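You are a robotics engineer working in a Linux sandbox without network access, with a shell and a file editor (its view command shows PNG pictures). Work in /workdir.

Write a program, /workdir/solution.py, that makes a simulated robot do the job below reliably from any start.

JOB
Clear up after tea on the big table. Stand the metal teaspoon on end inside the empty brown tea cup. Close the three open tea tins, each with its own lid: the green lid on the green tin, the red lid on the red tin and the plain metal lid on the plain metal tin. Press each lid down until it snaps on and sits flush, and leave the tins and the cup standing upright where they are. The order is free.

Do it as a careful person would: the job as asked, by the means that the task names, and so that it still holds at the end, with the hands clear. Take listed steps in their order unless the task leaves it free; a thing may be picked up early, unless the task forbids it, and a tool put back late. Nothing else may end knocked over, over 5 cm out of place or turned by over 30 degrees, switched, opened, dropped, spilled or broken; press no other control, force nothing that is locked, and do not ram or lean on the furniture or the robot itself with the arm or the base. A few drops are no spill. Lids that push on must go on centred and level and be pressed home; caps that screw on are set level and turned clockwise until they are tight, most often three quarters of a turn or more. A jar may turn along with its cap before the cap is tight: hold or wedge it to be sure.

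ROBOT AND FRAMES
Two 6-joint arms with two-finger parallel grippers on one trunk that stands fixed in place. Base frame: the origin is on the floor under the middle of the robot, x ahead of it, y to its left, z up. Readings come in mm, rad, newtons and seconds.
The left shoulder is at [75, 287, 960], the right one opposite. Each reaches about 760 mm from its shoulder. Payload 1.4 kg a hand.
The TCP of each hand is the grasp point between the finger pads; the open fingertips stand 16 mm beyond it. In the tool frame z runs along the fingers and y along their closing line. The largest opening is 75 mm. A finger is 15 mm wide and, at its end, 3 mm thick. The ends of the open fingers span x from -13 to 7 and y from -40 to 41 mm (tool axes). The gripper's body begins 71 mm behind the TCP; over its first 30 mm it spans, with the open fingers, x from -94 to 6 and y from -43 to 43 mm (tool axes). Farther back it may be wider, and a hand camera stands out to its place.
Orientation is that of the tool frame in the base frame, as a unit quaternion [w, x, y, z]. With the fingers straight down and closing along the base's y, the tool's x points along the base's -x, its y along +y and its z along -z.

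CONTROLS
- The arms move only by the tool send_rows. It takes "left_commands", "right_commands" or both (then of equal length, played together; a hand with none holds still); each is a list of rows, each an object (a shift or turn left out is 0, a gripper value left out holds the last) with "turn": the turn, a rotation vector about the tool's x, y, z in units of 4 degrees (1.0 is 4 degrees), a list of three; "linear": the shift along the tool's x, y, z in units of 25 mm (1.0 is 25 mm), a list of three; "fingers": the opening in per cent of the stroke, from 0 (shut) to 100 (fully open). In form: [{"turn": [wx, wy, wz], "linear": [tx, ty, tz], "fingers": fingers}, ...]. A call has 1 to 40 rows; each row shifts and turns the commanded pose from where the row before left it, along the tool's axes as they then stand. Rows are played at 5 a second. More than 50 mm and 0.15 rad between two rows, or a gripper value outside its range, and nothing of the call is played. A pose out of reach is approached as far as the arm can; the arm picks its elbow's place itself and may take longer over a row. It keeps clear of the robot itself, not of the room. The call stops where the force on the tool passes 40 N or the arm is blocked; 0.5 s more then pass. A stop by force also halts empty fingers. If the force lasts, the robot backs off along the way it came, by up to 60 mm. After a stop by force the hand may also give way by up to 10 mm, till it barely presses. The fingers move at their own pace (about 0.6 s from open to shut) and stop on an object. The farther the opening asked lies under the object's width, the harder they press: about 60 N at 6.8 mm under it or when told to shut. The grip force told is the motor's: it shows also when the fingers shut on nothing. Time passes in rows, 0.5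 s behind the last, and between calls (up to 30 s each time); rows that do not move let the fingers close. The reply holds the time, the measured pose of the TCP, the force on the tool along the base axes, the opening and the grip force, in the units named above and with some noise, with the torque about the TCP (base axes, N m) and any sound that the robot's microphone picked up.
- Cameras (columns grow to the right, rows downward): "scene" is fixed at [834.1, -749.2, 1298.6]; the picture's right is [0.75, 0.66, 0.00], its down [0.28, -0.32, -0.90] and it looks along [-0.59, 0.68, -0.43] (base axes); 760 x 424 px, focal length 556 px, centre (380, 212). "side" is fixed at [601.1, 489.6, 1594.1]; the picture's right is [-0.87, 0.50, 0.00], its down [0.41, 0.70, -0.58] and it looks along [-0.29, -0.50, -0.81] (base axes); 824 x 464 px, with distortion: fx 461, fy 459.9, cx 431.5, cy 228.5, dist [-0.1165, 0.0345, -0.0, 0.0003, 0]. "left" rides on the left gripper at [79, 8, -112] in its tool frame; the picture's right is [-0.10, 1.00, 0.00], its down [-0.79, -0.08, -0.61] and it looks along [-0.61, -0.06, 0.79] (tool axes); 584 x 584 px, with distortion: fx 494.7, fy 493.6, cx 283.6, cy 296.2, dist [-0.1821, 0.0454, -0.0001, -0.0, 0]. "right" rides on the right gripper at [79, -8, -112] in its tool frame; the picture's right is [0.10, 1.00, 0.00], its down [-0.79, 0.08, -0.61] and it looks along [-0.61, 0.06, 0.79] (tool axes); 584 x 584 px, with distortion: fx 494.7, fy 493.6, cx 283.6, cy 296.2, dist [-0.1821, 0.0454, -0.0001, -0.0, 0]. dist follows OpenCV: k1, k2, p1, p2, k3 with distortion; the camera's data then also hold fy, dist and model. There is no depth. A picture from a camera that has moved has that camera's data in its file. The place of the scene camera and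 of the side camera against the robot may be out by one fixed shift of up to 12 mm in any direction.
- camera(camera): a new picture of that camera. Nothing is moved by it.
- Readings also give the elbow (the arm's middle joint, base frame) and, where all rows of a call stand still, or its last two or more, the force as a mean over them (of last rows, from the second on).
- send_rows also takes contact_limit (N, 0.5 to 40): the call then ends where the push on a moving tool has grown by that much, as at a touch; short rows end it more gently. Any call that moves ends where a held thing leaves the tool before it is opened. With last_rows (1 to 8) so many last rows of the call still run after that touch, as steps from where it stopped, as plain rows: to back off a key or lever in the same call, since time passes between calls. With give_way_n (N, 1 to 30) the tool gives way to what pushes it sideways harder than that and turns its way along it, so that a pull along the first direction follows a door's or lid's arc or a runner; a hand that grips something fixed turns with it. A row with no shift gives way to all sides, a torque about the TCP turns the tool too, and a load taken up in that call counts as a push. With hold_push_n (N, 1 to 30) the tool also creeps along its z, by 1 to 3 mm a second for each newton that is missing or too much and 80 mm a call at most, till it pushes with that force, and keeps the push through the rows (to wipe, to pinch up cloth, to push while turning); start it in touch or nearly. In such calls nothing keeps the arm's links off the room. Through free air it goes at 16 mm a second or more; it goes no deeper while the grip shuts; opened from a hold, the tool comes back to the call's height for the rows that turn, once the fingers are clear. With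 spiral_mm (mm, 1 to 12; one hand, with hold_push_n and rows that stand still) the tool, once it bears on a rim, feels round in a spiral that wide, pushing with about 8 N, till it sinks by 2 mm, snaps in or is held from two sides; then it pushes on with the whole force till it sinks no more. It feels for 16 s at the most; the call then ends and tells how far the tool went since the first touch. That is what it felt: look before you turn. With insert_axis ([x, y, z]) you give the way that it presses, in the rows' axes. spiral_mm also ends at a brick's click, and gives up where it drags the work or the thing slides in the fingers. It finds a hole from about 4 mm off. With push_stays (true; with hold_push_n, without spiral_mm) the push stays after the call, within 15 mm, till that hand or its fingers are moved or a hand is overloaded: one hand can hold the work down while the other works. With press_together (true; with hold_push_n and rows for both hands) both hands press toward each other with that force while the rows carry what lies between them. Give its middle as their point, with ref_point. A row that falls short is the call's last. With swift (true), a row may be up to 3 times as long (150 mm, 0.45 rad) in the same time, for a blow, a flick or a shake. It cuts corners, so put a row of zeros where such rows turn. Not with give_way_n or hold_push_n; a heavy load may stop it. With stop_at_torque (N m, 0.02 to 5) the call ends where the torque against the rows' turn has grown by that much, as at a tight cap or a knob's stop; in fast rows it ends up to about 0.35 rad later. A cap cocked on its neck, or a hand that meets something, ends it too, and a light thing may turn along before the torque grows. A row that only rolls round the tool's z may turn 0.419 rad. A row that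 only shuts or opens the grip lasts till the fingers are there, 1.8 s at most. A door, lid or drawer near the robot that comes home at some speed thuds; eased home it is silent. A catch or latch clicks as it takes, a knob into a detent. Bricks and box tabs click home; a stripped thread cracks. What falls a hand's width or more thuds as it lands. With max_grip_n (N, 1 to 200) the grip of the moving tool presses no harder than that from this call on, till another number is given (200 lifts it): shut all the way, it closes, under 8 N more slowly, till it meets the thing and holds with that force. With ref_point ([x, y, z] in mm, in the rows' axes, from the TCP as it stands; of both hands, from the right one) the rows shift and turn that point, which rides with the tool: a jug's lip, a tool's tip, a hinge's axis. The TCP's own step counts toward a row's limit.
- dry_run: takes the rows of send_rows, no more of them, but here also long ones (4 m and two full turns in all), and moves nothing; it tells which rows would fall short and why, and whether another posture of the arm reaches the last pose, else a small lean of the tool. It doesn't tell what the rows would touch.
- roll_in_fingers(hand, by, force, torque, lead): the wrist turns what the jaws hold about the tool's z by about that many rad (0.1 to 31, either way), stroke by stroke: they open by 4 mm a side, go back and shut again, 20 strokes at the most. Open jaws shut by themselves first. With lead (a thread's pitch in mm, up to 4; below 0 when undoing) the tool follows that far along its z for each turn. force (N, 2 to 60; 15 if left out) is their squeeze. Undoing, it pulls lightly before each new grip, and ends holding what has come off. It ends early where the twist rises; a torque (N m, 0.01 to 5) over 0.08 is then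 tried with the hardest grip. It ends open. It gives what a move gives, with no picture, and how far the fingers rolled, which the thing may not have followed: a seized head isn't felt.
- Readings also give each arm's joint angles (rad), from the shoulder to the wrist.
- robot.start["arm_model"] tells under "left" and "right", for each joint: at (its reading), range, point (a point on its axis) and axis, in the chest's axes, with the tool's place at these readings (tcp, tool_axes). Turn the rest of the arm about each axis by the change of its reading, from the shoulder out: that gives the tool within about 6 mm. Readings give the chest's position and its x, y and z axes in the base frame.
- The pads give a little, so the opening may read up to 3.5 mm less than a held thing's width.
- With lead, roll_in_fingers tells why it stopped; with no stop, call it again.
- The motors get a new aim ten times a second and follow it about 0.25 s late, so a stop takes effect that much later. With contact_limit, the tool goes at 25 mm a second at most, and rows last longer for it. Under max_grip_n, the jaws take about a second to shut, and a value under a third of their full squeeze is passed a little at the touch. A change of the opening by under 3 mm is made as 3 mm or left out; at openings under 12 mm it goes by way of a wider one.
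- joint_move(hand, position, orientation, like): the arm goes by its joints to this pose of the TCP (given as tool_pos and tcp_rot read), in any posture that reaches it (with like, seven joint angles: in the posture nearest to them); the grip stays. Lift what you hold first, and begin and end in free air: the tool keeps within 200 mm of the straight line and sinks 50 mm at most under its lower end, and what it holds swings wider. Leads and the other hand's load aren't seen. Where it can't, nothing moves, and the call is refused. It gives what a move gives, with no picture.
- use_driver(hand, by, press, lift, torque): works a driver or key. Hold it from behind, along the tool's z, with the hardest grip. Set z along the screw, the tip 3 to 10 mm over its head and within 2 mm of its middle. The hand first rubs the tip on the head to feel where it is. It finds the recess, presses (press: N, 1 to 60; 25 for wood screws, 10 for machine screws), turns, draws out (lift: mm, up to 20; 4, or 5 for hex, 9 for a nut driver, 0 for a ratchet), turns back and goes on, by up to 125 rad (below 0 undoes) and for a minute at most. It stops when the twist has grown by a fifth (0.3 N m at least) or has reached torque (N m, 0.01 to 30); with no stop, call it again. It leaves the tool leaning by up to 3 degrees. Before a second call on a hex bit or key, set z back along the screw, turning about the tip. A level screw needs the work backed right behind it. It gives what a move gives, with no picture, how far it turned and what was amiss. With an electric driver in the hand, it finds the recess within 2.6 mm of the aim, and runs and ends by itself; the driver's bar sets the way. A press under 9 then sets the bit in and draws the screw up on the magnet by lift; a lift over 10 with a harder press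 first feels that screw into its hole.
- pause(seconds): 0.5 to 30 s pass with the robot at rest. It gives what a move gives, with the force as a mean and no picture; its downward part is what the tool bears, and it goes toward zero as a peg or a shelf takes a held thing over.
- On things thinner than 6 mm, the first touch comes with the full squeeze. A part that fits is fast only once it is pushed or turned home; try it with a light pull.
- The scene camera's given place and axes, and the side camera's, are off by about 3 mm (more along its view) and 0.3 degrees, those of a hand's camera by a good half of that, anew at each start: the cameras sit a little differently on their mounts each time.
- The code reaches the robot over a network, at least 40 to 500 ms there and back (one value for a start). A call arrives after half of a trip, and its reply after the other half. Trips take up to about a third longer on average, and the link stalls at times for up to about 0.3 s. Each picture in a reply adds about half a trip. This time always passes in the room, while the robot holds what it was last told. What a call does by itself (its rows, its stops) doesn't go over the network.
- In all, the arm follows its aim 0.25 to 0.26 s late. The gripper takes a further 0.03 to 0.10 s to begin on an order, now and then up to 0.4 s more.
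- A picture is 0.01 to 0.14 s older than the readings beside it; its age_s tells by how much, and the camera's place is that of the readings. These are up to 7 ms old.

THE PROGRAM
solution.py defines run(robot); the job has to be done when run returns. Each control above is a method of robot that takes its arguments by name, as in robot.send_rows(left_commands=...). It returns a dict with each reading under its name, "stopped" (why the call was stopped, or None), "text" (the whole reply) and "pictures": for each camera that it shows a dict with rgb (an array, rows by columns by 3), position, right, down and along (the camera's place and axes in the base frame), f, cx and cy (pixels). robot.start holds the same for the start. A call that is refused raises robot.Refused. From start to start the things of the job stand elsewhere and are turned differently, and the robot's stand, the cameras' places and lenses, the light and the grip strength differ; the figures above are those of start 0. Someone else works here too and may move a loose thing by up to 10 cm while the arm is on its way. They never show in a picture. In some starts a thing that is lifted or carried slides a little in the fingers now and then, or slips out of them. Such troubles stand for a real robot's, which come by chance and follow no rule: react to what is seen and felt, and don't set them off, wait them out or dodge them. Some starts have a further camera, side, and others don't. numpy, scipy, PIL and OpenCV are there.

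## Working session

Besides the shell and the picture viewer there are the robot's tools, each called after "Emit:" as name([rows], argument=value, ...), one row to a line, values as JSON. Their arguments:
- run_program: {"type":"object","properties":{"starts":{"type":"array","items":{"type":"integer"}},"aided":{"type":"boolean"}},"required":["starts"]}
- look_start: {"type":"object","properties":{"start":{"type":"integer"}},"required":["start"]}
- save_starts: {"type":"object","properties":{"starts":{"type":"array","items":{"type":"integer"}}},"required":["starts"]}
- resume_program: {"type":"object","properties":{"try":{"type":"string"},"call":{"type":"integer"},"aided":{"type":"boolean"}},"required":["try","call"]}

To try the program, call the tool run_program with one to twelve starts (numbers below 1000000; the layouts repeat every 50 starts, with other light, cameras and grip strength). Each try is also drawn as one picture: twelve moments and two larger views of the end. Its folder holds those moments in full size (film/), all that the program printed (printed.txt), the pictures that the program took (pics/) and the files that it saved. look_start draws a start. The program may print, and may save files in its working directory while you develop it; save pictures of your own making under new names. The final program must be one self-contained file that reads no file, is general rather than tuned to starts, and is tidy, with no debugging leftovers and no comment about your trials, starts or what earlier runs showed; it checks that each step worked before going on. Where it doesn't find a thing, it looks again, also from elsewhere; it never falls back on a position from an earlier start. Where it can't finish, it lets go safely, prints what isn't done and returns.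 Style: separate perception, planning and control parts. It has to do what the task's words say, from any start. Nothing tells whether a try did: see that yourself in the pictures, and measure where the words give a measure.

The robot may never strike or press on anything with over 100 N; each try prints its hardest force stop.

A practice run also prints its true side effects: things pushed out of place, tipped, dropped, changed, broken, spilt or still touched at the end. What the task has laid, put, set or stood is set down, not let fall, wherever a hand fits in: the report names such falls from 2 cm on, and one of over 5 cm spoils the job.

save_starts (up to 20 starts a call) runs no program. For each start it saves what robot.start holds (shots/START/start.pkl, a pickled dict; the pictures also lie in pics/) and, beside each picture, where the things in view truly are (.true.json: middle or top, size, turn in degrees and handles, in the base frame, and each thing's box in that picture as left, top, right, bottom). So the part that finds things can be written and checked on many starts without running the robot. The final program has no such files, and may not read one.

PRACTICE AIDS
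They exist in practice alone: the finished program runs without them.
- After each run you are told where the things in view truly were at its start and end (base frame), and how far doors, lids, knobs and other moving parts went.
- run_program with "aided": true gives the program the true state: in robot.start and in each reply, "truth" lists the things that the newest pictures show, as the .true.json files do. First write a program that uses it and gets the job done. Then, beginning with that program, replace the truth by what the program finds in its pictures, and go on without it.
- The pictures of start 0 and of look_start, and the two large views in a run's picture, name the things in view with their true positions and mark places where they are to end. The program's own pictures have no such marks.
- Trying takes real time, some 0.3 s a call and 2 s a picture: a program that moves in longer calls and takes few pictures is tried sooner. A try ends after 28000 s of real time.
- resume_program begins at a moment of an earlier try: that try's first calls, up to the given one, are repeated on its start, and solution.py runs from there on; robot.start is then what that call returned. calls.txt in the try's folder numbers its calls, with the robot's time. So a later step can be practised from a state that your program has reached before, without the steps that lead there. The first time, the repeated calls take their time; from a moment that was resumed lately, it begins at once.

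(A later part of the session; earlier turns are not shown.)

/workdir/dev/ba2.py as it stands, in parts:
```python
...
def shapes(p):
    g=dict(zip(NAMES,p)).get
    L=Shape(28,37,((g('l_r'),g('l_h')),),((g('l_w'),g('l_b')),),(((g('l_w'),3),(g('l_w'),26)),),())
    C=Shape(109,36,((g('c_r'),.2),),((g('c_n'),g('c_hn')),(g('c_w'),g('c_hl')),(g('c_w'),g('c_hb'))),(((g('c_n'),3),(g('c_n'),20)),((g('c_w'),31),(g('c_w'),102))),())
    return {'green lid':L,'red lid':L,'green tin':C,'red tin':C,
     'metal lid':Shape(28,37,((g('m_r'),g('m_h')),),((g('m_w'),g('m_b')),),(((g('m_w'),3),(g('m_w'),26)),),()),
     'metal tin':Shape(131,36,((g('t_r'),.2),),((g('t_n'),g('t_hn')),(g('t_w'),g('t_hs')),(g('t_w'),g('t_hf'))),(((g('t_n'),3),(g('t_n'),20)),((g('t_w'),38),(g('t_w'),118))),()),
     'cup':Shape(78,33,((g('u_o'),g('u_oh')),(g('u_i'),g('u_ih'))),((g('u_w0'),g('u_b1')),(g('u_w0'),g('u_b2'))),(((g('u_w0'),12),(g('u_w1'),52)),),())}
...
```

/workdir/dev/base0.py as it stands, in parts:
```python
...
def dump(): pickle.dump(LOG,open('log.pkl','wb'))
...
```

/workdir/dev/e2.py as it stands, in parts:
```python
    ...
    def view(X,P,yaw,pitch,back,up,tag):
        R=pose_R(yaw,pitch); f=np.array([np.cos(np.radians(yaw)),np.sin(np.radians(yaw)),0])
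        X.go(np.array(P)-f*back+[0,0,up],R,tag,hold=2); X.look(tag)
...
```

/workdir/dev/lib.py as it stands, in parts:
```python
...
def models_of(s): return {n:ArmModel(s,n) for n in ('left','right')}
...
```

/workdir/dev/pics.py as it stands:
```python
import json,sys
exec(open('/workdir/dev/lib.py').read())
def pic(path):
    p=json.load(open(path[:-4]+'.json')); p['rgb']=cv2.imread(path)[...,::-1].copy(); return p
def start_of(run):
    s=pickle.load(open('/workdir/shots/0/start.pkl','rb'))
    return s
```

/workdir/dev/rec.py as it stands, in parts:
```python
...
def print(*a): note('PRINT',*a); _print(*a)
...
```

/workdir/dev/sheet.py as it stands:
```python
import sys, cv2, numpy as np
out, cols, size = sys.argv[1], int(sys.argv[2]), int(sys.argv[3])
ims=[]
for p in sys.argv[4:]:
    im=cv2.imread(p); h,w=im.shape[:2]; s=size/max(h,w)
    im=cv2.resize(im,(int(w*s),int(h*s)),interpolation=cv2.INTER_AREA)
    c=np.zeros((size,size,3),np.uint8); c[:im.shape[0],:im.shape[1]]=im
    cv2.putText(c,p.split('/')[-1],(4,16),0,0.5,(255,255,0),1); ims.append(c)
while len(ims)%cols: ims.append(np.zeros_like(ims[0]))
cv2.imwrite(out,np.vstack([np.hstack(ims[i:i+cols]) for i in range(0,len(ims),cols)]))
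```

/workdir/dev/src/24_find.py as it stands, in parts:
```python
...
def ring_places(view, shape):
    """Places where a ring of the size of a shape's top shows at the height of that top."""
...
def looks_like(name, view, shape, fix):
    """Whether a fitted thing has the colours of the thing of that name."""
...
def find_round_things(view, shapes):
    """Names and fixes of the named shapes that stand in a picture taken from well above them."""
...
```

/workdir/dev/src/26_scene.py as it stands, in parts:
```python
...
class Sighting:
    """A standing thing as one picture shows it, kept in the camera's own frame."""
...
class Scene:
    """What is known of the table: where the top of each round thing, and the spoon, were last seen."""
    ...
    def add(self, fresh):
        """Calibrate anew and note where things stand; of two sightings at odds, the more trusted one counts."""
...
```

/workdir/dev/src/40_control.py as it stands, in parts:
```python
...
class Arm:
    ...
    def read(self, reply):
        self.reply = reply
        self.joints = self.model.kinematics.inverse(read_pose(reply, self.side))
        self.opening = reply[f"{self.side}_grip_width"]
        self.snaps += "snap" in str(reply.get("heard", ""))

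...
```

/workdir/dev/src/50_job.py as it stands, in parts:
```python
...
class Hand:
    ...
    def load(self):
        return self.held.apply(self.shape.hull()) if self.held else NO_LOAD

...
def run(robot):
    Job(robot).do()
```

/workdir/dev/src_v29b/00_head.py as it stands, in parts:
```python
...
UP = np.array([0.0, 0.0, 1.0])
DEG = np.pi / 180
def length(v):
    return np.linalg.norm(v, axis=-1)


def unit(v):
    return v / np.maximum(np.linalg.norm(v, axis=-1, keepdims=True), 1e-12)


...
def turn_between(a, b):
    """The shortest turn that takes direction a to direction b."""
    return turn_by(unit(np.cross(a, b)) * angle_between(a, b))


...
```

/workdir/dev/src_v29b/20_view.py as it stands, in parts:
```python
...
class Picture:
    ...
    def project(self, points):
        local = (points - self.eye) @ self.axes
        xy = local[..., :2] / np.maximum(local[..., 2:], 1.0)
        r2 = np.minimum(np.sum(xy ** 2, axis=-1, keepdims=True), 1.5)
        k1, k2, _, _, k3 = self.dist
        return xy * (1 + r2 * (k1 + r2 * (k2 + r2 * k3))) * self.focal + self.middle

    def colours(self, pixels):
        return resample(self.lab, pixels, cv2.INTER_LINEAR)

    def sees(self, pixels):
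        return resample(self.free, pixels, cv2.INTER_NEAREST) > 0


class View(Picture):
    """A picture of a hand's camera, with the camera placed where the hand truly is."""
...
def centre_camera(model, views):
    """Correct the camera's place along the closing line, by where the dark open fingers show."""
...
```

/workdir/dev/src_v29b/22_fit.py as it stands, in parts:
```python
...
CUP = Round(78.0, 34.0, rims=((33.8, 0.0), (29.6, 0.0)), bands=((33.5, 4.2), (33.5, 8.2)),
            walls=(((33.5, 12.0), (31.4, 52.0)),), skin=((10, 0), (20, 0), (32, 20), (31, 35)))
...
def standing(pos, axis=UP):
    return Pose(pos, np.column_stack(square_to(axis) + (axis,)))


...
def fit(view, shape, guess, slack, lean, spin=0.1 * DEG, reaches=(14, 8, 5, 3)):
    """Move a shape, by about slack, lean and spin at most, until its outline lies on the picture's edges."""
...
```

```bash
cd /workdir && cat dev/src/20_view.py dev/src/22_fit.py
```

```text
# ============================================================ perception: pictures

TABLE = 740.0
OPEN = 75.0

# Corners of a finger, of its carrier and of the gripper's body in the tool frame; the first two count y from the pad.
FINGER_HULL = np.array([[7, 0, 16], [-7, 0, 16], [7, 3.5, 16], [7, 9, -12], [-20, 0, -12], [7, 26, -56],
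                        [7, 26, -75], [7, 0, -75], [-60, 0, -75], [-60, 26, -75]], float)
CARRIER_HULL = np.array(list(product((-92, 7), (0, 26), (-58, -70))), float)
BODY_HULL = np.array(list(product((-95, 8), (-44, 44), (-68, -100))), float)


def gripper_hulls(opening):
    fingers = product((FINGER_HULL, CARRIER_HULL), (-1, 1))
    return [BODY_HULL] + [(hull + [0, opening / 2, 0]) * [1, side, 1] for hull, side in fingers]


class Picture:
    """One picture, with its camera's lens and place."""

    def __init__(self, picture):
        self.eye, self.axes = camera_pose(picture)
        self.focal = np.array([picture["f"], picture.get("fy", picture["f"])], float)
        self.middle = np.array([picture["cx"], picture["cy"]], float) - 0.5
        self.dist = np.array(picture.get("dist", np.zeros(5)), float)
        rgb = np.asarray(picture["rgb"])[..., :3].astype(np.float32) / 255
        self.lab = cv2.cvtColor(cv2.GaussianBlur(rgb, (0, 0), 0.7), cv2.COLOR_RGB2Lab)
        self.free = np.zeros(rgb.shape[:2], np.uint8)
        self.free[2:-2, 2:-2] = 1

    def cover(self, points, margin=5):
        """Mark what lies behind a convex body as hidden."""
        hull = cv2.convexHull(np.clip(self.project(points), -3000, 3000).astype(np.int32))
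        cv2.fillConvexPoly(self.free, hull, 0)
        cv2.polylines(self.free, [hull], True, 0, 2 * margin)

    def project(self, points):
        local = (points - self.eye) @ self.axes
        xy = local[..., :2] / np.maximum(local[..., 2:], 1.0)
        r2 = np.minimum(np.sum(xy ** 2, axis=-1, keepdims=True), 1.5)
        k1, k2, _, _, k3 = self.dist
        return xy * (1 + r2 * (k1 + r2 * (k2 + r2 * k3))) * self.focal + self.middle

    def colours(self, pixels):
        return resample(self.lab, pixels, cv2.INTER_LINEAR)

    def sees(self, pixels):
        return resample(self.free, pixels, cv2.INTER_NEAREST) > 0


class View(Picture):
    """A picture of a hand's camera, with the camera placed where the hand truly is."""

    def __init__(self, picture, model, opening):
        super().__init__(picture)
        self.model, self.joints = model, model.joints_in(picture)
        self.place()
        for hull in gripper_hulls(opening):
            self.cover(self.hand.apply(hull))

    def place(self):
        """Put the camera where the arm's model now says it was."""
        self.hand = self.model.pose(self.joints)
        self.eye, self.axes = self.hand.then(self.model.mount.shifted(self.model.mount_error))


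def resample(image, pixels, how):
    flat = pixels.reshape(-1, pixels.shape[-2], 2).astype(np.float32)
    values = cv2.remap(image, flat, None, how, borderMode=cv2.BORDER_REPLICATE)
    return values.reshape(pixels.shape[:-1] + image.shape[2:])


def centre_camera(model, views):
    """Correct the camera's place along the closing line, by where the dark open fingers show."""
    z = np.linspace(-10, 12, 12)
    inner = np.stack([np.interp(z, (-12, 16), (-20, -7)), np.interp(z, (-12, 12), (-1.1, 0.4)), z], axis=1)
    outer = np.stack([7 + 0 * z, np.interp(z, (-12, 12), (7.4, 3.2)), z], axis=1)
    shifts = np.multiply.outer(np.arange(-4, 4, 0.1), [0, 1, 0])
    contrast = np.zeros(len(shifts))
    for view, side, (edge, outward) in product(views, (-1, 1), ((inner, -1), (outer, 1))):
        for off in (-0.7, 0.7):
            line = (edge + [0, OPEN / 2 + off * outward, 0]) * [1, side, 1]
            light = view.colours(view.project(view.hand.apply(line + shifts[:, None])))[..., 0]
            contrast += np.sign(off) * light.mean(axis=1)
    model.mount_error -= shifts[np.argmax(cv2.blur(contrast[:, None], (1, 9)))]
    for view in views:
        view.place()


# ============================================================ perception: shapes and their fit

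@dataclass(frozen=True)
class Round:
    """A round thing, placed by the middle of its top. Its circles are (radius, depth below the top).

    Rims show all the way round from above, bands on the near side only; a wall joins two circles.
    Its colour is read on the circles of its skin.
    """
    height: float
    radius: float
    rims: tuple
    bands: tuple
    walls: tuple
    skin: tuple
    least_score: float = 0.68

    def outline(self, axes, toward):
        """The edges shown to an eye that lies at toward from it: points and their tangents."""
        axis = axes[:, 2]
        front = unit(across(toward, axis))
        side = np.cross(axis, front)
        above, away = toward @ axis, max(toward @ front, 1e-6)
        points, tangents = [], []
        for number, (radius, depth) in enumerate(self.rims + self.bands):
            if number < len(self.rims) and above + depth > 0.06 * away:
                angles = np.linspace(-np.pi, np.pi, 60, endpoint=False)
            else:
                angles = np.linspace(-0.88, 0.88, 24) * np.arccos(min(radius / away, 1.0))
            out = np.outer(np.cos(angles), front) + np.outer(np.sin(angles), side)
            points.append(radius * out - depth * axis)
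            tangents.append(np.cross(axis, out))
        for (r0, d0), (r1, d1) in self.walls:
            cosine = (r0 - (r1 - r0) / (d1 - d0) * (above + d0)) / away
            for sign in (-1, 1) if abs(cosine) < 1 else ():
                out = cosine * front + sign * np.sqrt(1 - cosine ** 2) * side
                line = np.linspace(r0 * out - d0 * axis, r1 * out - d1 * axis, max(4, int((d1 - d0) / 3.5)))
                points.append(line)
                tangents.append(np.tile(unit(line[1] - line[0]), (len(line), 1)))
        return np.vstack(points), np.vstack(tangents)

    def hull(self):
        ring = self.radius * circle(UP, 24)
        return np.vstack([ring, ring - self.height * UP])


def closed(tin, lid):
    """The shape of a tin with its lid pressed home."""
    def lowered(circles):
        return tuple((radius, depth + LID_RISE) for radius, depth in circles)

    return Round(tin.height + LID_RISE, lid.radius, lid.rims, lid.bands + lowered(tin.bands[2:]),
                 lid.walls + (lowered(tin.walls[-1]),), lowered(tin.skin))


@dataclass(frozen=True)
class Teaspoon:
    """The spoon as it lies, placed by the point of the table under its middle; x runs toward the bowl."""
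    end_height: float
    neck_height: float
    bowl_height: float

    END, NECK, BOWL, TIP = -70.0, 20.0, 47.5, 70.0

    def spine(self, x):
        """Points on the middle line of the handle."""
        return np.stack([x, 0 * x, np.interp(x, (self.END, self.NECK), (self.end_height, self.neck_height))], axis=-1)

    def lines(self):
        """The two sides of the handle, its end, and the bowl's rim."""
        x = np.linspace(self.END + 4, self.NECK, 24)
        half = np.outer(np.interp(x, (self.END, self.END + 22, self.NECK), (4.3, 4.3, 2.0)), [0, 1, 0])
        end = np.array([[self.END + 1, y, self.end_height] for y in (-1.5, 1.5)])
        angles = np.linspace(-2.7, 2.7, 30)
        bowl = np.stack([self.BOWL + (self.TIP - self.BOWL) * np.cos(angles),
                         14 * np.sin(angles) * (1 - 0.12 * np.cos(angles)), self.bowl_height + 0 * angles], axis=1)
        return [self.spine(x) + half, self.spine(x) - half, end, bowl]

    def outline(self, axes, toward):
        lines = [line @ axes.T for line in self.lines()]
        return np.vstack(lines), np.vstack([unit(np.gradient(line, axis=0)) for line in lines])

    def hull(self):
        return self.outline(np.eye(3), UP)[0][::3]

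    def surround(self):
        """Points on the table about a centimetre outside the outline."""
        x = np.linspace(self.END, self.TIP, 15)
        half = np.interp(x, (self.END, self.NECK, self.BOWL, self.TIP), (13, 13, 24, 18))
        ends = list(product((self.END - 10, self.TIP + 12), (-5, 0, 5), [4]))
        return np.vstack([np.column_stack([x, side * half, 4 + 0 * x]) for side in (-1, 1)] + [ends])


CADDY_LID = Round(28.0, 37.4, rims=((36.75, 0.2),), bands=((37.4, 27.0),), walls=(((37.4, 3.0), (37.4, 26.0)),),
                  skin=((10, 0), (20, 0), (30, 0), (37, 8), (37, 18)), least_score=0.75)
METAL_LID = Round(28.0, 36.5, rims=((35.5, 0.2),), bands=((36.5, 27.2),), walls=(((36.5, 3.0), (36.5, 26.0)),),
                  skin=((10, 0), (20, 0), (30, 0)))
CADDY = Round(109.0, 36.0, rims=((33.6, 0.2),), bands=((33.6, 23.2), (35.9, 24.1), (35.9, 26.1)),
              walls=(((33.6, 3.0), (33.6, 20.0)), ((35.9, 31.0), (35.9, 102.0))),
              skin=((36, 31), (36, 40), (36, 50), (36, 60), (36, 68)))
METAL_TIN = Round(131.0, 36.0, rims=((32.6, 0.2),), bands=((32.7, 23.7), (35.8, 31.3), (35.8, 124.0)),
                  walls=(((32.7, 3.0), (32.7, 20.0)), ((35.8, 38.0), (35.8, 118.0))),
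                  skin=((36, 40), (36, 55), (36, 70), (36, 85)))
CUP = Round(78.0, 34.0, rims=((33.8, 0.0), (29.6, 0.0)), bands=((33.5, 4.2), (33.5, 8.2)),
            walls=(((33.5, 12.0), (31.4, 52.0)),), skin=((10, 0), (20, 0), (32, 20), (31, 35)))
SPOON, UPTURNED_SPOON = Teaspoon(2.0, 13.0, 11.5), Teaspoon(22.0, 2.0, 3.5)
LID_RISE = 4.0


@dataclass
class Fix:
    """A fitted pose: how well the edges match, what part of them is in view, and the covariance."""
    pos: np.ndarray
    axes: np.ndarray
    score: float
    seen: float
    spread: np.ndarray

    @property
    def axis(self):
        return self.axes[:, 2]


def standing(pos, axis=UP):
    return Pose(pos, np.column_stack(square_to(axis) + (axis,)))


def edges_near(view, points, tangents, reach):
    """For each point: its pixel and normal, and the places and strengths of the edges along the normal."""
    pixels = view.project(points)
    along = unit(view.project(points + 0.3 * tangents) - pixels)
    normals = along[:, ::-1] * [1, -1]
    steps = np.arange(-reach - 2, reach + 3)
    grid = (pixels[:, None, None] + np.linspace(-3, 3, 5)[:, None, None] * along[:, None, None]
            + steps[:, None] * normals[:, None, None])
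    profile = view.colours(grid).mean(axis=1)
    slope = length(profile[:, 2:] - profile[:, :-2]) / 2
    free = view.sees(grid[:, 2])[:, 2:-2]
    before, here, after = slope[:, :-2], slope[:, 1:-1], slope[:, 2:]
    peak = (here > before) & (here >= after) & free
    places = steps[2:-2] + peak * 0.5 * (before - after) / np.minimum(before - 2 * here + after, -1e-6)
    return pixels, normals, places, peak * here ** 2 / (here ** 2 + 1.5 ** 2), free[:, reach]


def fit(view, shape, guess, slack, lean, spin=0.1 * DEG, reaches=(14, 8, 5, 3)):
    """Move a shape, by about slack, lean and spin at most, until its outline lies on the picture's edges."""
    prior = np.diag(np.r_[np.broadcast_to(slack, 3), lean, lean, spin] ** -2.0)
    change = np.zeros(6)
    for reach in reaches:
        pos = guess.pos + change[:3]
        points, tangents = shape.outline(guess.axes @ turn_by(change[3:]), view.eye - pos)
        pixels, normals, places, strengths, free = edges_near(view, pos + points, tangents, reach)
        moves = list(np.eye(3)) + [np.cross(hinge, points) for hinge in guess.axes.T]
        slopes = np.stack([np.sum((view.project(pos + points + 0.01 * move) - pixels) * normals, axis=1) / 0.01
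                           for move in moves], axis=1)
        step = np.zeros(6)
        for blur in np.geomspace(reach / 2, max(reach / 5, 0.7), 6):
            weights = strengths * np.exp(-0.5 * ((places - (slopes @ step)[:, None]) / blur) ** 2)
            weights /= (weights.sum(axis=1, keepdims=True) + 0.15) * 4 * max(blur, 1.0) ** 2
            normal = slopes.T @ (slopes * weights.sum(axis=1)[:, None]) + prior
            step = np.linalg.solve(normal, slopes.T @ (weights * places).sum(axis=1) - prior @ change)
        change += step
    hits = (strengths * np.exp(-0.5 * ((places - (slopes @ step)[:, None]) / 1.2) ** 2)).max(axis=1)
    return Fix(guess.pos + change[:3], guess.axes @ turn_by(change[3:]), hits[free].sum() / (free.sum() + 3),
               free.mean(), np.linalg.inv(normal))
```

```bash
cd /workdir && P=runs/053_start607/pics; python dev/sheet.py /tmp/s1.png 3 440 $P/195_left.png $P/216_left.png $P/219_left.png $P/221_left.png $P/223_left.png $P/225_left.png; cat dev/lib.py; cat dev/src/26_scene.py | sed -n 1,130p
```

```text
import sys,glob,pickle,time
sys.path.insert(0,'/workdir/dev')
for _f in sorted(glob.glob('/workdir/dev/src/*.py')): exec(compile(open(_f).read(),_f,'exec'))
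from logs import *
def note(*a): pass
np.set_printoptions(precision=2, suppress=True, linewidth=200)
def q2R(q): return Rotation.from_quat([q[1],q[2],q[3],q[0]]).as_matrix()
def models_of(s): return {n:ArmModel(s,n) for n in ('left','right')}
def true_things(tr):
    out={}
    for base,names in (('tea caddy',('green tin','red tin')),('tea caddy lid',('green lid','red lid'))):
        for t in tr:
            if t['name']==base and 'size' in t: out.setdefault(base,[]).append(t)
    one={'tea tin':'metal tin','tea tin lid':'metal lid','brown tea cup':'cup','teaspoon':'spoon'}
    res=[(one[t['name']],t) for t in tr if t['name'] in one and 'size' in t]
    for base,kind in (('tea caddy','tin'),('tea caddy lid','lid')):
        for t in out.get(base,[]): res.append((('green ' if t['centre'][1]<-70 else 'red ')+kind,t))
    return dict(res)
def views_of(path):
    L=readlog(path); M=models_of(L[0][2]); out=[]
    for name,k,r,tag in L:
        if 'left_tool_pos' in r: last=r
        if name!='camera': continue
        for n,p in r['pictures'].items():
            if n in M:
                v=View(p,M[n],last[n+'_grip_width']); v.rgb=p['rgb']; v.tag=tag; v.arm=n; v.truth=true_things(r.get('truth') or []); v.last=last
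                out.append(v)
    return M,out
def true_calibrate(M,V,skip=('cup',)):
    S=[]
    for v in V:
        if v.eye[2]>1030: S+=[Sighting(n,v,SHAPES[n],f) for n,f in find_round_things(v,SHAPES)]
    calibrate(list(M.values()),S)
    def ttop(s):
        t=s.view.truth.get(s.name); return None if t is None else np.array(t['centre'][:2])
    for rnd in range(3):
        S=[s for s in S if s.name not in skip and ttop(s) is not None and length(s.measure()[0][:2]-ttop(s))<25 and s.score>.7]
        def res(e):
            for m,o in zip(M.values(),e.reshape(2,-1)): m.errors=o[:9]; m.mount_error=o[9:]
            for v in V: v.place()
            ms=[s.measure() for s in S]
            return np.concatenate([np.r_[m.strain(),m.mount_error/1.5] for m in M.values()]+[np.r_[a,(p[:2]-ttop(s))/1.] for (p,a),s in zip(ms,S)])
        e=least_squares(res,np.concatenate([np.r_[m.errors,m.mount_error] for m in M.values()]),x_scale=np.tile([DEG]*6+[3]*6,2),loss='cauchy',f_scale=3).x; res(e)
        if rnd==2: break
        S=[]
        for v in V:
            for n,t in v.truth.items():
                if n in SHAPES and t.get('tilt',0)==0 and t['foot_top_z'][0]<742:
                    P=np.r_[t['centre'][:2],TABLE+SHAPES[n].height]
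                    if (P-v.eye)@v.axes[:,2]<60: continue
                    f=fit(v,SHAPES[n],standing(P),6,1.5*DEG)
                    if f.seen>.6: S.append(Sighting(n,v,SHAPES[n],f))
    return S
def loadV(st):
    out=[]
    for d in pickle.load(open(f'/tmp/V{st}.pkl','rb')):
        v=View.__new__(View); v.__dict__.update(d); out.append(v)
    return out
SHAPES=Scene([]).shapes
import os
def cached_views(run):
    """views of a run, self-calibrated, with truth shifted into the self-calibrated frame"""
    L=readlog(f'/workdir/runs/{run}/log.pkl'); M=models_of(L[0][2]); V=[]
    for i,(name,k,r,tag) in enumerate(L):
        if 'left_tool_pos' in r: last=r
        if name!='camera': continue
        for n,p in r['pictures'].items():
            if n in M:
                v=View(p,M[n],last[n+'_grip_width']); v.rgb=p['rgb']; v.arm=n; v.truth=true_things(r.get('truth') or []); v.last=last; v.i=i; v.run=run; v.opening=last[n+'_grip_width']
                V.append(v)
    c=f'/workdir/runs/{run}/cal.pkl'
    if not os.path.exists(c):
        for n in M: centre_camera(M[n],[v for v in V if v.arm==n and v.eye[2]>1030 and v.opening>74][:4])
        S=[Sighting(n,v,SHAPES[n],f) for v in V if v.eye[2]>1030 for n,f in find_round_things(v,SHAPES) if n in v.truth and length(f.pos[:2]-v.truth[n]['centre'][:2])<45 and v.truth[n]['foot_top_z'][0]<742 and not (n.endswith('tin') and v.truth.get(n.replace('tin','lid'),{'centre':[0,0,0]})['centre'][2]>800)]
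        calibrate(list(M.values()),S)
        sh=np.median([s.measure()[0][:2]-s.view.truth[s.name]['centre'][:2] for s in S],axis=0)
        pickle.dump(({n:(m.errors,m.mount_error) for n,m in M.items()},sh),open(c,'wb'))
    E,sh=pickle.load(open(c,'rb'))
    for n,m in M.items(): m.errors,m.mount_error=E[n]
    for v in V: v.place(); v.shift=np.r_[sh,0]
    return V
def true_spoon(v):
    t=v.truth.get('spoon')
    if t and t['foot_top_z'][1]<756: return Pose(np.r_[t['centre'][:2],TABLE]+v.shift,rot_z(t['yaw']*DEG))
# ============================================================ perception: the scene

class Sighting:
    """A standing thing as one picture shows it, kept in the camera's own frame."""

    def __init__(self, name, view, shape, fix):
        self.name, self.view, self.shape, self.seen, self.score = name, view, shape, fix.seen, fix.score
        self.top, self.axis = (fix.pos - view.eye) @ view.axes, fix.axis @ view.axes
        range_doubt = np.r_[0.008 * (fix.pos - view.eye), 0.0, 0.0]
        spread = fix.spread[:5, :5] + np.outer(range_doubt, range_doubt) + np.diag([0.8] * 3 + [0.4 * DEG] * 2) ** 2
        self.whiten = np.linalg.inv(np.linalg.cholesky(spread[2:, 2:]))
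        self.gain = spread[:2, 2:] @ np.linalg.inv(spread[2:, 2:])

    def measure(self):
        """Its top if it stands upright on the table, and by how many sigmas the picture says otherwise."""
        top, axis = self.view.eye + self.view.axes @ self.top, self.view.axes @ self.axis
        amiss = np.array([top[2] - TABLE - self.shape.height, axis[0], axis[1]])
        return np.append(top[:2] - self.gain @ amiss, TABLE + self.shape.height), self.whiten @ amiss

    def trust(self):
        return self.seen * (self.score - 0.45) / (1 + (length(self.measure()[1]) / 3) ** 2)


def softened(amiss, tolerance):
    """Rows of residuals, shrunk so that a row far beyond the tolerance hardly counts (Cauchy's loss)."""
    ratio = np.maximum(np.sum(amiss ** 2, axis=1, keepdims=True) / tolerance ** 2, 1e-9)
    return (amiss * np.sqrt(np.log1p(ratio) / ratio)).ravel()


def calibrate(models, sightings):
    """Find the arms' errors with which things stand upright on the table and stay put between pictures."""
    sure = [s for s in sightings if s.seen > 0.55]
    views = {s.view for s in sure}
    pairs = []
    for late, sighting in enumerate(sure):
        pairs += [(early, late) for early in range(late) if sure[early].name == sighting.name][-2:]

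    def residuals(errors, tolerance):
        for model, own in zip(models, errors.reshape(len(models), -1)):
            model.errors = own
        for view in views:
            view.place()
        tops, amiss = np.reshape([s.measure() for s in sure], (-1, 2, 3)).transpose(1, 0, 2)
        moved = np.reshape([tops[a] - tops[b] for a, b in pairs], (-1, 3))[:, :2] / 2.0
        strains = [model.strain() for model in models]
        return np.concatenate(strains + [softened(amiss, tolerance), softened(moved, tolerance)])

    errors = np.concatenate([model.errors for model in models])
    scale = np.tile([DEG] * 6 + [3.0] * 3, len(models))
    for tolerance in (8.0, 2.0):
        errors = least_squares(residuals, errors, x_scale=scale, ftol=1e-4, args=(tolerance,)).x
    residuals(errors, 2.0)
    for sighting in sightings:
        sighting.view.place()


class Scene:
    """What is known of the table: where the top of each round thing, and the spoon, were last seen."""

    SPOON_EVIDENCE = 1.92

    def __init__(self, models):
        self.models = models
        self.shapes = {"green lid": CADDY_LID, "red lid": CADDY_LID, "metal lid": METAL_LID,
                       "green tin": CADDY, "red tin": CADDY, "metal tin": METAL_TIN, "cup": CUP}
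        self.sightings = []
        self.places, self.trust = {}, {}
        self.spoon = None
        self.table_axes = np.eye(3)

    def take_in(self, views):
        """Learn from pictures taken from above; gives the names of the things found in them."""
        fresh = [Sighting(name, view, self.shapes[name], fix)
                 for view in views for name, fix in find_round_things(view, self.shapes)]
        found = self.add(fresh)
        for view in views:
            view.place()
        spoons = [(evidence - self.doubt(fix.pos), fix) for view in views for evidence, fix in find_spoons(view)]
        evidence, spoon = max(spoons, key=lambda entry: entry[0], default=(0.0, None))
        if evidence > self.SPOON_EVIDENCE:
            self.spoon = spoon
            found.add("spoon")
        return found

    def doubt(self, place):
        """What speaks against the spoon lying there: other things stand far back, and it is not moved far."""
        far_back = self.depth(place) > self.back() + 80
        far_off = self.spoon is not None and length(place - self.spoon.pos) > 130
        return 0.15 * far_back + 0.15 * far_off

    def add(self, fresh):
        """Calibrate anew and note where things stand; of two sightings at odds, the more trusted one counts."""
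        self.sightings += fresh
        calibrate(self.models, self.sightings)
        found = set()
        for sighting in sorted(fresh, key=Sighting.trust, reverse=True):
            name, (top, amiss) = sighting.name, sighting.measure()
            too_far = length(top - self.places.get(name, top)) > 150
            rivals = [other for other, place in self.places.items() if other != name and length((place - top)[:2]) < 45]
            if name in found or length(amiss) > 5 or too_far or any(self.trust[r] > sighting.trust() for r in rivals):
                continue
            for rival in rivals:
                self.forget(rival)
            self.places[name], self.trust[name] = top, sighting.trust()
            found.add(name)
        return found

    def confirm(self, view, name):
        """The exact fix of a thing in a close picture, or None if it is not where it was."""
        shape = self.shapes[name]
        fix = find_close_by(view, name, shape, self.places[name])
        if fix is None:
            return None
        sighting = Sighting(name, view, shape, fix)
        self.add([sighting])
        view.place()
        return fit(view, shape, standing(sighting.measure()[0]), (3.0, 3.0, 1.5), 0.5 * DEG, reaches=(8, 5, 3))

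    def place_of(self, name):
        if name == "spoon":
            return self.spoon.pos if self.spoon else None
        return self.places.get(name)

    def forget(self, name):
        if name == "spoon":
            self.spoon = None
        self.places.pop(name, None)

    def put_together(self, lid, tin):
        self.shapes[tin] = closed(self.shapes[tin], self.shapes.pop(lid))
```

View /tmp/s1.png

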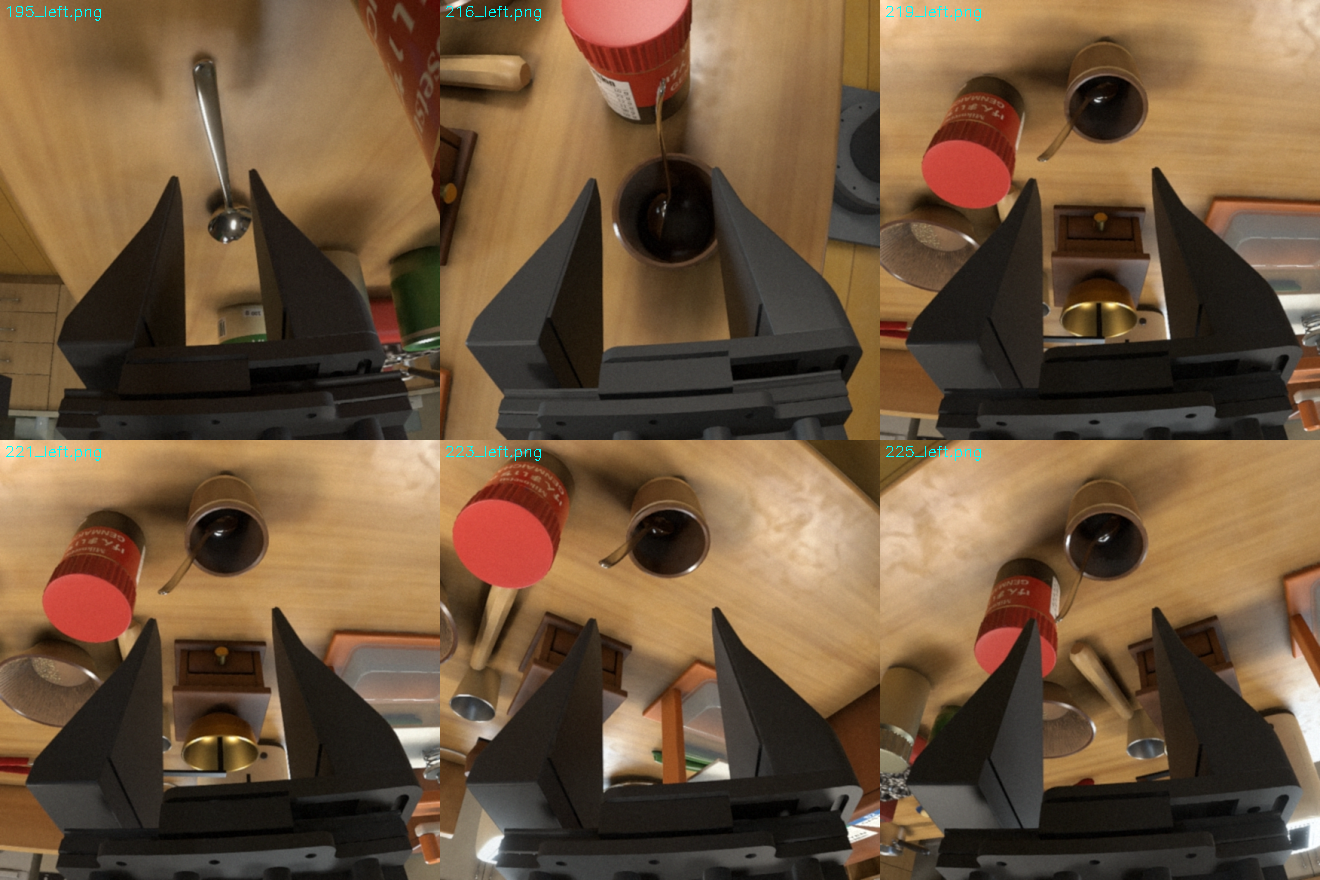

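```bash
cd /workdir && ls -d runs/*/pics | wc -l; ls -d runs/* | sed 's/_start.*//' | uniq -c | tr '\n' ' '; nproc; free -g | head -2; ls dev | tr '\n' ' '; cat runs/053_start607/pics/216_left.json
```

```text
213
      1 runs/003       1 runs/004       1 runs/005       2 runs/006       1 runs/007       1 runs/008       6 runs/009       1 runs/010       6 runs/011       1 runs/012       6 runs/013      12 runs/014       2 runs/015       2 runs/016       3 runs/017       2 runs/018      12 runs/019       2 runs/020       4 runs/021       3 runs/022      12 runs/023       3 runs/024      12 runs/025       4 runs/026      10 runs/027       4 runs/028       8 runs/029      10 runs/030       4 runs/031      10 runs/032       2 runs/033       1 runs/034       1 runs/035       1 runs/036       1 runs/037       1 runs/038       1 runs/039       3 runs/040       2 runs/041       3 runs/042      10 runs/043      10 runs/044       2 runs/046       3 runs/047       3 runs/048       1 runs/049       1 runs/050       1 runs/051      10 runs/052      12 runs/053 2
               total        used        free      shared  buff/cache   available
Mem:               3           0           3           0           0           3
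b1.py b2.py b3.py b4.py ba.py ba2.py base0.py build.sh cups.py e1.py e2.py e3.py e4.py e5.py e6.py e7.py ends.py err.pkl err.py err2.py exlib.py final_v26.py final_v27.py final_v28.py final_v29.py final_v30.py fit0.py geo.py kin.py lib.py logs.py mkexp.py moved.py p.npy pics.py pull.py rec.py replay.py res440.py sh.py sheet.py skew.py src src_v1 src_v14 src_v23 src_v25 src_v25b src_v26 src_v27 src_v28 src_v29 src_v29b state.py sum.py t1.py t10.py t11.py t12.py t13.py t14.py t2.py t20.py t21.py t22.py t23.py t24.py t25.py t26.py t27.py t28.py t29.py t3.py t30.py t31.py t32.py t33.py t34.py t4.py t40.py t41.py t42.py t43.py t44.py t45.py t46.py t47.py t48.py t49.py t5.py t50.py t51.py t52.py t53.py t54.py t55.py t56.py t57.py t6.py t60.py t61.py t62.py t63.py t64.py t65.py t66.py t67.py t68.py t69.py t7.py t70.py t71.py t72.py t73.py t74.py t75.py t76.py t77.py t78.py t79.py t8.py t80.py t81.py t9.py tight.pkl tr.py truth.py unused.py weak.py x1.py x2.py x3.py x4.py x5.py x6.py x7.py x8.py {"position": [438.8, 387.1, 1028.3], "right": [-0.9814, -0.1862, -0.0475], "down": [-0.1765, 0.9711, -0.1612], "along": [0.0762, -0.1497, -0.9858], "f": 494.7, "cx": 283.6, "cy": 296.2, "fy": 493.6, "dist": [-0.1821, 0.0454, -0.0001, -0.0, 0], "model": "radial", "age_s": 0.024}
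```

```bash
cd /workdir && cat > dev/t90.py <<'E'
# dataset of cup views (empty / with spoon)
exec(open('/workdir/dev/pics.py').read())
import re
S=start_of(None)
def job(run):
    out=[]
    files=sorted(glob.glob(run+'/pics/*.png'),key=lambda f:int(os.path.basename(f).split('_')[0]))
    num=lambda f:int(os.path.basename(f).split('_')[0])
    scenes=[num(f) for f in files if 'scene' in f and num(f)>0]
    if not scenes: return out
    txt=open(run+'/printed.txt').read()
    done='all done' in txt or run.endswith('607')
    M=models_of(S)
    hand=[f for f in files if ('left' in f or 'right' in f) and num(f)>0]
    pos=[f for f in hand if num(f)>scenes[-1]] if done else []
    if os.path.exists(run+'/log.pkl'): pos=pos[2:]
    if run.endswith('607'): pos=[f for f in pos if 'left' in f][:24]
    neg=[f for f in hand[:8] if 'left' in f]+[f for f in hand if num(f)<scenes[0]][-1:]
    for label,fs in ((1,pos),(0,neg)):
        for f in fs:
            side='left' if 'left' in f else 'right'
            p=pic(f); v=View(p,M[side],68.0)
            best=None
            for place in ring_places(v,CUP):
                fx=fit(v,CUP,standing(place),25.0,4*DEG)
                if fx.score>.6 and fx.seen>.45 and abs(fx.pos[2]-place[2])<45 and looks_like('cup',v,CUP,fx) and (best is None or fx.score>best.score): best=fx
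            if best is not None: out.append(dict(file=f,label=label,pos=best.pos,axis=best.axis,score=best.score,seen=best.seen,side=side))
    return out
if __name__=='__main__':
    from multiprocessing import Pool
    runs=[r for r in sorted(glob.glob('/workdir/runs/*')) if int(os.path.basename(r)[:3])>=27 and os.path.exists(r+'/printed.txt')]
    with Pool(2) as P: R=sum(P.map(job,runs),[])
    pickle.dump(R,open('/workdir/dev/cupset.pkl','wb'))
    print(len(R),sum(r['label'] for r in R))
E
time OMP_NUM_THREADS=1 python dev/t90.py
```

```text
462 123
real	0m49.650s
user	1m24.646s
sys	0m2.002s
```

```bash
cd /workdir && cat > dev/t91.py <<'E'
exec(open('/workdir/dev/pics.py').read())
S=start_of(None); M=models_of(S)
R=pickle.load(open('/workdir/dev/cupset.pkl','rb'))
def view_of(r):
    p=pic(r['file']); v=View(p,M[r['side']],68.0)
    T=turn_between(r['axis'],UP)
    v.eye=r['pos']+T@(v.eye-r['pos']); v.axes=T@v.axes; v.rgb=p['rgb']
    return v
def old(view, rim):
    at, skew, lean = np.array(list(product(range(0, 360, 3), range(-40, 41, 10), range(14, 44, 6)))).T * DEG
    rests = rim + 28 * np.column_stack([np.cos(at), np.sin(at), 0 * at])
    slants = np.column_stack([np.sin(lean) * np.cos(at + skew), np.sin(lean) * np.sin(at + skew), np.cos(lean)])
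    sideways = np.cross(slants, unit(view.eye - rests))
    lines = rests[:, None] + np.arange(-24, 46, 3)[:, None] * slants[:, None]
    pixels = view.project(lines + np.multiply.outer([0, -5, 5], unit(sideways))[:, :, None])
    middle, *sides = view.colours(pixels)
    contrast = length(middle - np.clip(middle, np.minimum(*sides), np.maximum(*sides))) * view.sees(pixels).all(axis=0)
    return np.median(contrast[length(sideways) > 0.35], axis=1).max()
if __name__=='__main__':
    for r in R: r['old']=old(view_of(r),r['pos'])
    P=sorted([r for r in R if r['label']],key=lambda r:r['old']); N=sorted([r for r in R if not r['label']],key=lambda r:-r['old'])
    print('pos',np.percentile([r['old'] for r in P],[0,5,10,25,50,75])); print('neg',np.percentile([r['old'] for r in N],[50,75,90,95,99,100]))
    for r in P[:34]: print(r['file'][14:],round(r['old'],1),round(r['score'],2))
    print()
    for r in N[:10]: print(r['file'][14:],round(r['old'],1),round(r['score'],2))
E
time python dev/t91.py
```

```text
pos [ 1.43  5.37  6.07 11.77 20.7  30.46]
neg [ 2.25  3.09  4.01  5.24 11.69 25.6 ]
042_start244/pics/231_left.png 1.4 0.9
042_start249/pics/221_left.png 1.9 0.83
053_start607/pics/280_left.png 1.9 0.79
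042_start244/pics/253_left.png 3.6 0.86
042_start244/pics/220_right.png 4.7 0.8
053_start607/pics/300_left.png 5.3 0.72
042_start260/pics/221_left.png 5.4 0.9
053_start607/pics/278_left.png 5.4 0.79
053_start607/pics/291_left.png 5.5 0.79
053_start607/pics/297_left.png 5.6 0.78
053_start607/pics/225_left.png 5.6 0.74
053_start607/pics/276_left.png 5.9 0.79
053_start607/pics/223_left.png 6.0 0.78
053_start607/pics/221_left.png 6.1 0.7
053_start607/pics/295_left.png 6.4 0.73
053_start607/pics/219_left.png 6.4 0.75
053_start607/pics/293_left.png 6.4 0.68
031_start80/pics/294_left.png 8.1 0.81
042_start249/pics/236_right.png 8.2 0.8
042_start244/pics/251_left.png 8.4 0.89
042_start249/pics/260_left.png 8.9 0.86
053_start607/pics/254_left.png 8.9 0.86
042_start244/pics/204_left.png 9.2 0.81
053_start607/pics/303_left.png 9.6 0.7
053_start607/pics/232_left.png 9.6 0.67
031_start80/pics/289_left.png 10.8 0.79
031_start80/pics/296_left.png 11.0 0.81
042_start249/pics/225_left.png 11.3 0.84
030_start43/pics/219_left.png 11.7 0.79
030_start43/pics/220_left.png 11.7 0.79
042_start249/pics/247_left.png 11.8 0.87
042_start244/pics/224_left.png 11.8 0.82
042_start244/pics/246_left.png 12.3 0.83
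043_start311/pics/206_left.png 12.6 0.87

053_start615/pics/006_left.png 25.6 0.88
042_start260/pics/006_left.png 12.2 0.9
053_start610/pics/006_left.png 12.0 0.9
042_start244/pics/007_left.png 11.9 0.88
052_start511/pics/007_left.png 11.3 0.87
044_start418/pics/006_left.png 10.8 0.89
030_start44/pics/007_left.png 9.9 0.83
044_start418/pics/008_left.png 9.3 0.83
043_start311/pics/176_left.png 9.2 0.87
052_start511/pics/180_left.png 8.5 0.87
real	0m21.199s
user	0m20.401s
sys	0m2.218s
```

```bash
cd /workdir && cat > dev/t92.py <<'E'
exec(open('/workdir/dev/t91.py').read().split("if __name__")[0])
def crop(r,txt,size=165):
    v=view_of(r); c=v.project(r['pos'][None])[0]; s=494/length(v.eye-r['pos'])*75
    A=np.array([[2*s/size,0,c[0]-s],[0,2*s/size,c[1]-s]])
    im=cv2.warpAffine(v.rgb[...,::-1].copy(),A,(size,size),flags=cv2.INTER_LINEAR|cv2.WARP_INVERSE_MAP)
    cv2.putText(im,txt,(2,12),0,0.42,(0,255,255),1); return im
def sheet(rs,key,out,cols=8):
    ims=[crop(r,r['file'].split('start')[1].replace('/pics','')[:7]+' %.1f'%r[key]) for r in rs]
    while len(ims)%cols: ims.append(ims[0]*0)
    cv2.imwrite(out,np.vstack([np.hstack(ims[i:i+cols]) for i in range(0,len(ims),cols)]))
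if __name__=='__main__':
    for r in R: r['old']=old(view_of(r),r['pos'])
    pickle.dump(R,open('/workdir/dev/cupset.pkl','wb'))
    P=sorted([r for r in R if r['label']],key=lambda r:r['old']); N=sorted([r for r in R if not r['label']],key=lambda r:-r['old'])
    sheet(P[:32]+N[:16],'old','/tmp/s1.png')
E
python dev/t92.py
```

```text
(no output)
```

View /tmp/s1.png

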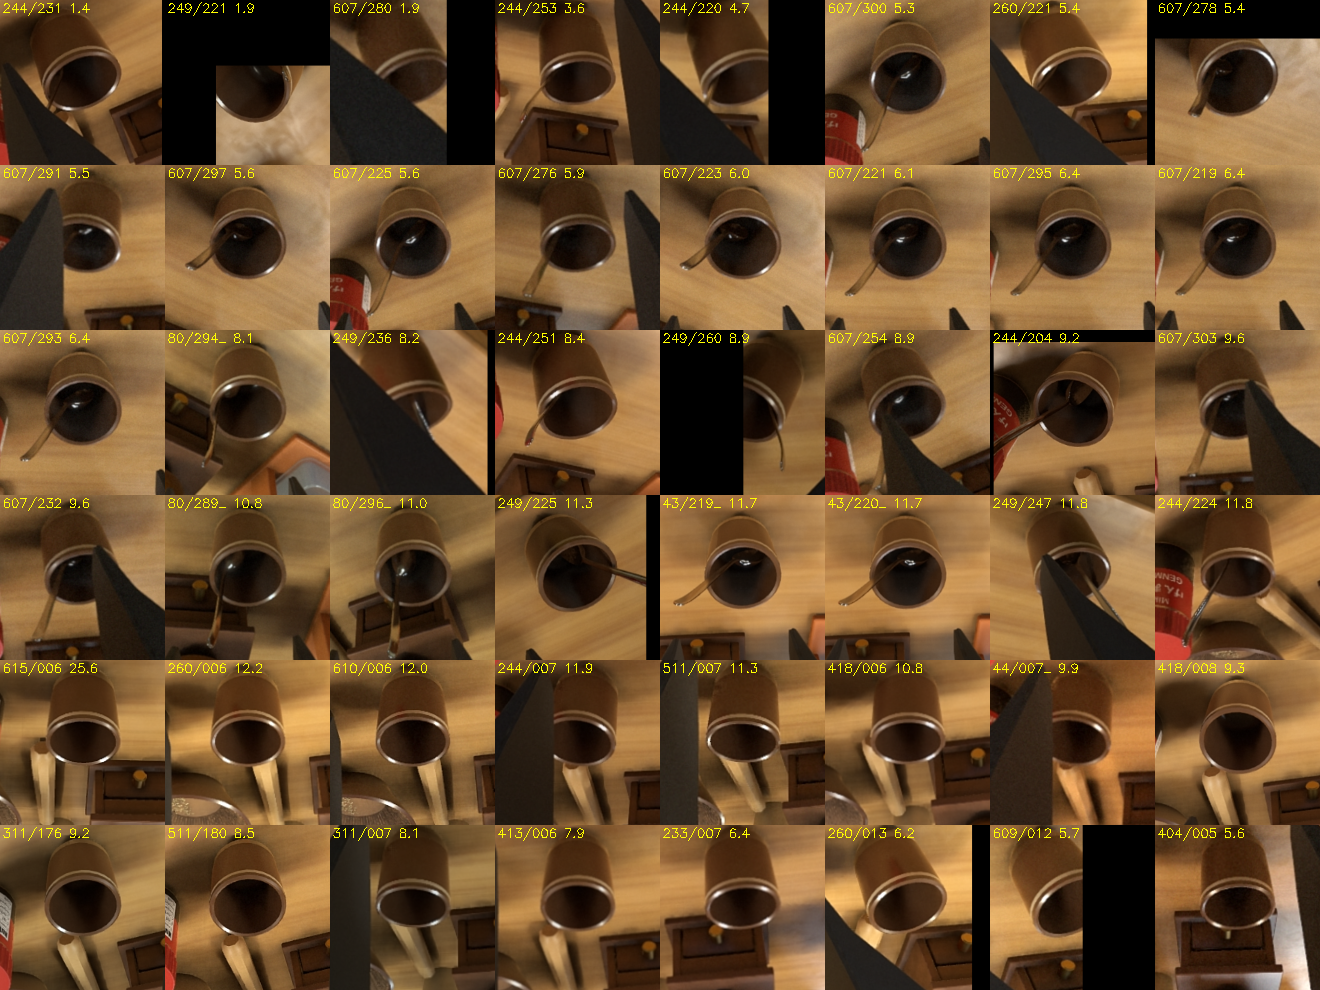

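```bash
cd /workdir && cat > dev/t93.py <<'E'
exec(open('/workdir/dev/t91.py').read().split("if __name__")[0])
def lanes(view, rim, offs, span):
    at, skew, lean = np.array(list(product(range(0, 360, 3), range(-40, 41, 10), range(14, 44, 6)))).T * DEG
    rests = rim + 28 * np.column_stack([np.cos(at), np.sin(at), 0 * at])
    slants = np.column_stack([np.sin(lean) * np.cos(at + skew), np.sin(lean) * np.sin(at + skew), np.cos(lean)])
    sideways = np.cross(slants, unit(view.eye - rests))
    lines = rests[:, None] + span[:, None] * slants[:, None]
    pixels = view.project(lines + np.multiply.outer(offs, unit(sideways))[:, :, None])
    return view.colours(pixels), view.sees(pixels).all(axis=0), length(sideways) > 0.35
def feats(view, rim):
    span=np.arange(-24,46,3)
    C,free,ok=lanes(view,rim,[0,-5,5,-2.5,2.5],span)
    lo,hi=np.minimum(C[1],C[2]),np.maximum(C[1],C[2])
    con=[length(C[i]-np.clip(C[i],lo,hi))*free for i in (0,3,4)]
    out={}
    m=np.max(con,axis=0)
    rel=m/(0.5*(lo+hi)[...,0]+20)*60
    out['mid']=np.median(con[0],axis=1)*ok
    out['max3']=np.median(m,axis=1)*ok
    out['max3q25']=np.percentile(m,25,axis=1)*ok
    out['rel']=np.median(rel,axis=1)*ok
    out['relq25']=np.percentile(rel,25,axis=1)*ok
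    out['relq15']=np.percentile(rel,15,axis=1)*ok
    out['minhalves']=np.minimum(np.median(rel[:,:8],axis=1),np.median(rel[:,9:],axis=1))*ok
    out['geo']=np.exp(np.mean(np.log(rel+1),axis=1))*ok
    return out
if __name__=='__main__':
    for r in R:
        F=feats(view_of(r),r['pos'])
        for k in F: r[k]=F[k].max()
    pickle.dump(R,open('/workdir/dev/cupset.pkl','wb'))
    for k in F:
        p=np.array([r[k] for r in R if r['label']]); n=np.array([r[k] for r in R if not r['label']])
        print(k,'pos',np.percentile(p,[5,10,15,25,50]),'neg',np.percentile(n,[50,90,95,99,100]),'miss at 1%%: %d, at 0: %d'%((p<np.percentile(n,99)).sum(),(p<n.max()).sum()))
E
time python dev/t93.py
```

```text
mid pos [ 5.37  6.07  8.24 11.77 20.7 ] neg [ 2.25  4.01  5.24 11.69 25.6 ] miss at 1%: 28, at 0: 82
max3 pos [10.56 12.51 13.63 16.37 22.78] neg [ 8.01 17.01 19.92 25.93 34.66] miss at 1%: 73, at 0: 102
max3q25 pos [ 4.83  6.12  6.88  7.91 11.95] neg [ 4.1   9.23 10.96 13.65 20.42] miss at 1%: 73, at 0: 111
rel pos [13.82 17.14 19.54 20.75 26.12] neg [11.92 26.81 31.53 38.16 46.43] miss at 1%: 111, at 0: 116
relq25 pos [ 6.82  9.64 10.96 12.69 18.78] neg [ 6.21 15.52 18.55 21.83 30.03] miss at 1%: 85, at 0: 112
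relq15 pos [ 3.51  4.86  8.28 10.1  15.36] neg [ 4.1  12.38 14.84 19.75 26.95] miss at 1%: 90, at 0: 110
minhalves pos [10.76 13.7  14.27 16.92 20.74] neg [ 8.96 22.09 25.27 31.22 43.68] miss at 1%: 112, at 0: 119
geo pos [11.89 14.79 15.8  18.19 24.63] neg [10.4  20.28 23.45 28.84 33.47] miss at 1%: 88, at 0: 107
real	0m35.175s
user	0m34.092s
sys	0m2.829s
```

```bash
cd /workdir && cat > dev/t94.py <<'E'
exec(open('/workdir/dev/pics.py').read())
S=start_of(None)
R=pickle.load(open('/workdir/dev/cupset.pkl','rb'))
num=lambda f:int(os.path.basename(f).split('_')[0])
def job(run):
    M=models_of(S); sc=Scene(list(M.values()))
    files=sorted(glob.glob(run+'/pics/*.png'),key=num)
    hand=[f for f in files if ('left' in f or 'right' in f) and num(f)>0][:8]
    V=[View(pic(f),M['left' if 'left' in f else 'right'],75.) for f in hand]
    for n in M:
        own=[v for v in V if v.model is M[n]]
        if own: centre_camera(M[n],own)
    sc.add([Sighting(n,v,sc.shapes[n],f) for v in V for n,f in find_round_things(v,sc.shapes)])
    return run,({n:(m.errors,m.mount_error) for n,m in M.items()},sc.places.get('cup'))
if __name__=='__main__':
    from multiprocessing import Pool
    runs=sorted({r['file'].split('/pics')[0] for r in R})
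    with Pool(2) as P: C=dict(P.map(job,runs))
    pickle.dump(C,open('/workdir/dev/cupcal.pkl','wb')); print(len(C))
E
time OMP_NUM_THREADS=1 python dev/t94.py
```

```text
99
real	3m21.481s
user	6m10.139s
sys	0m7.567s
```

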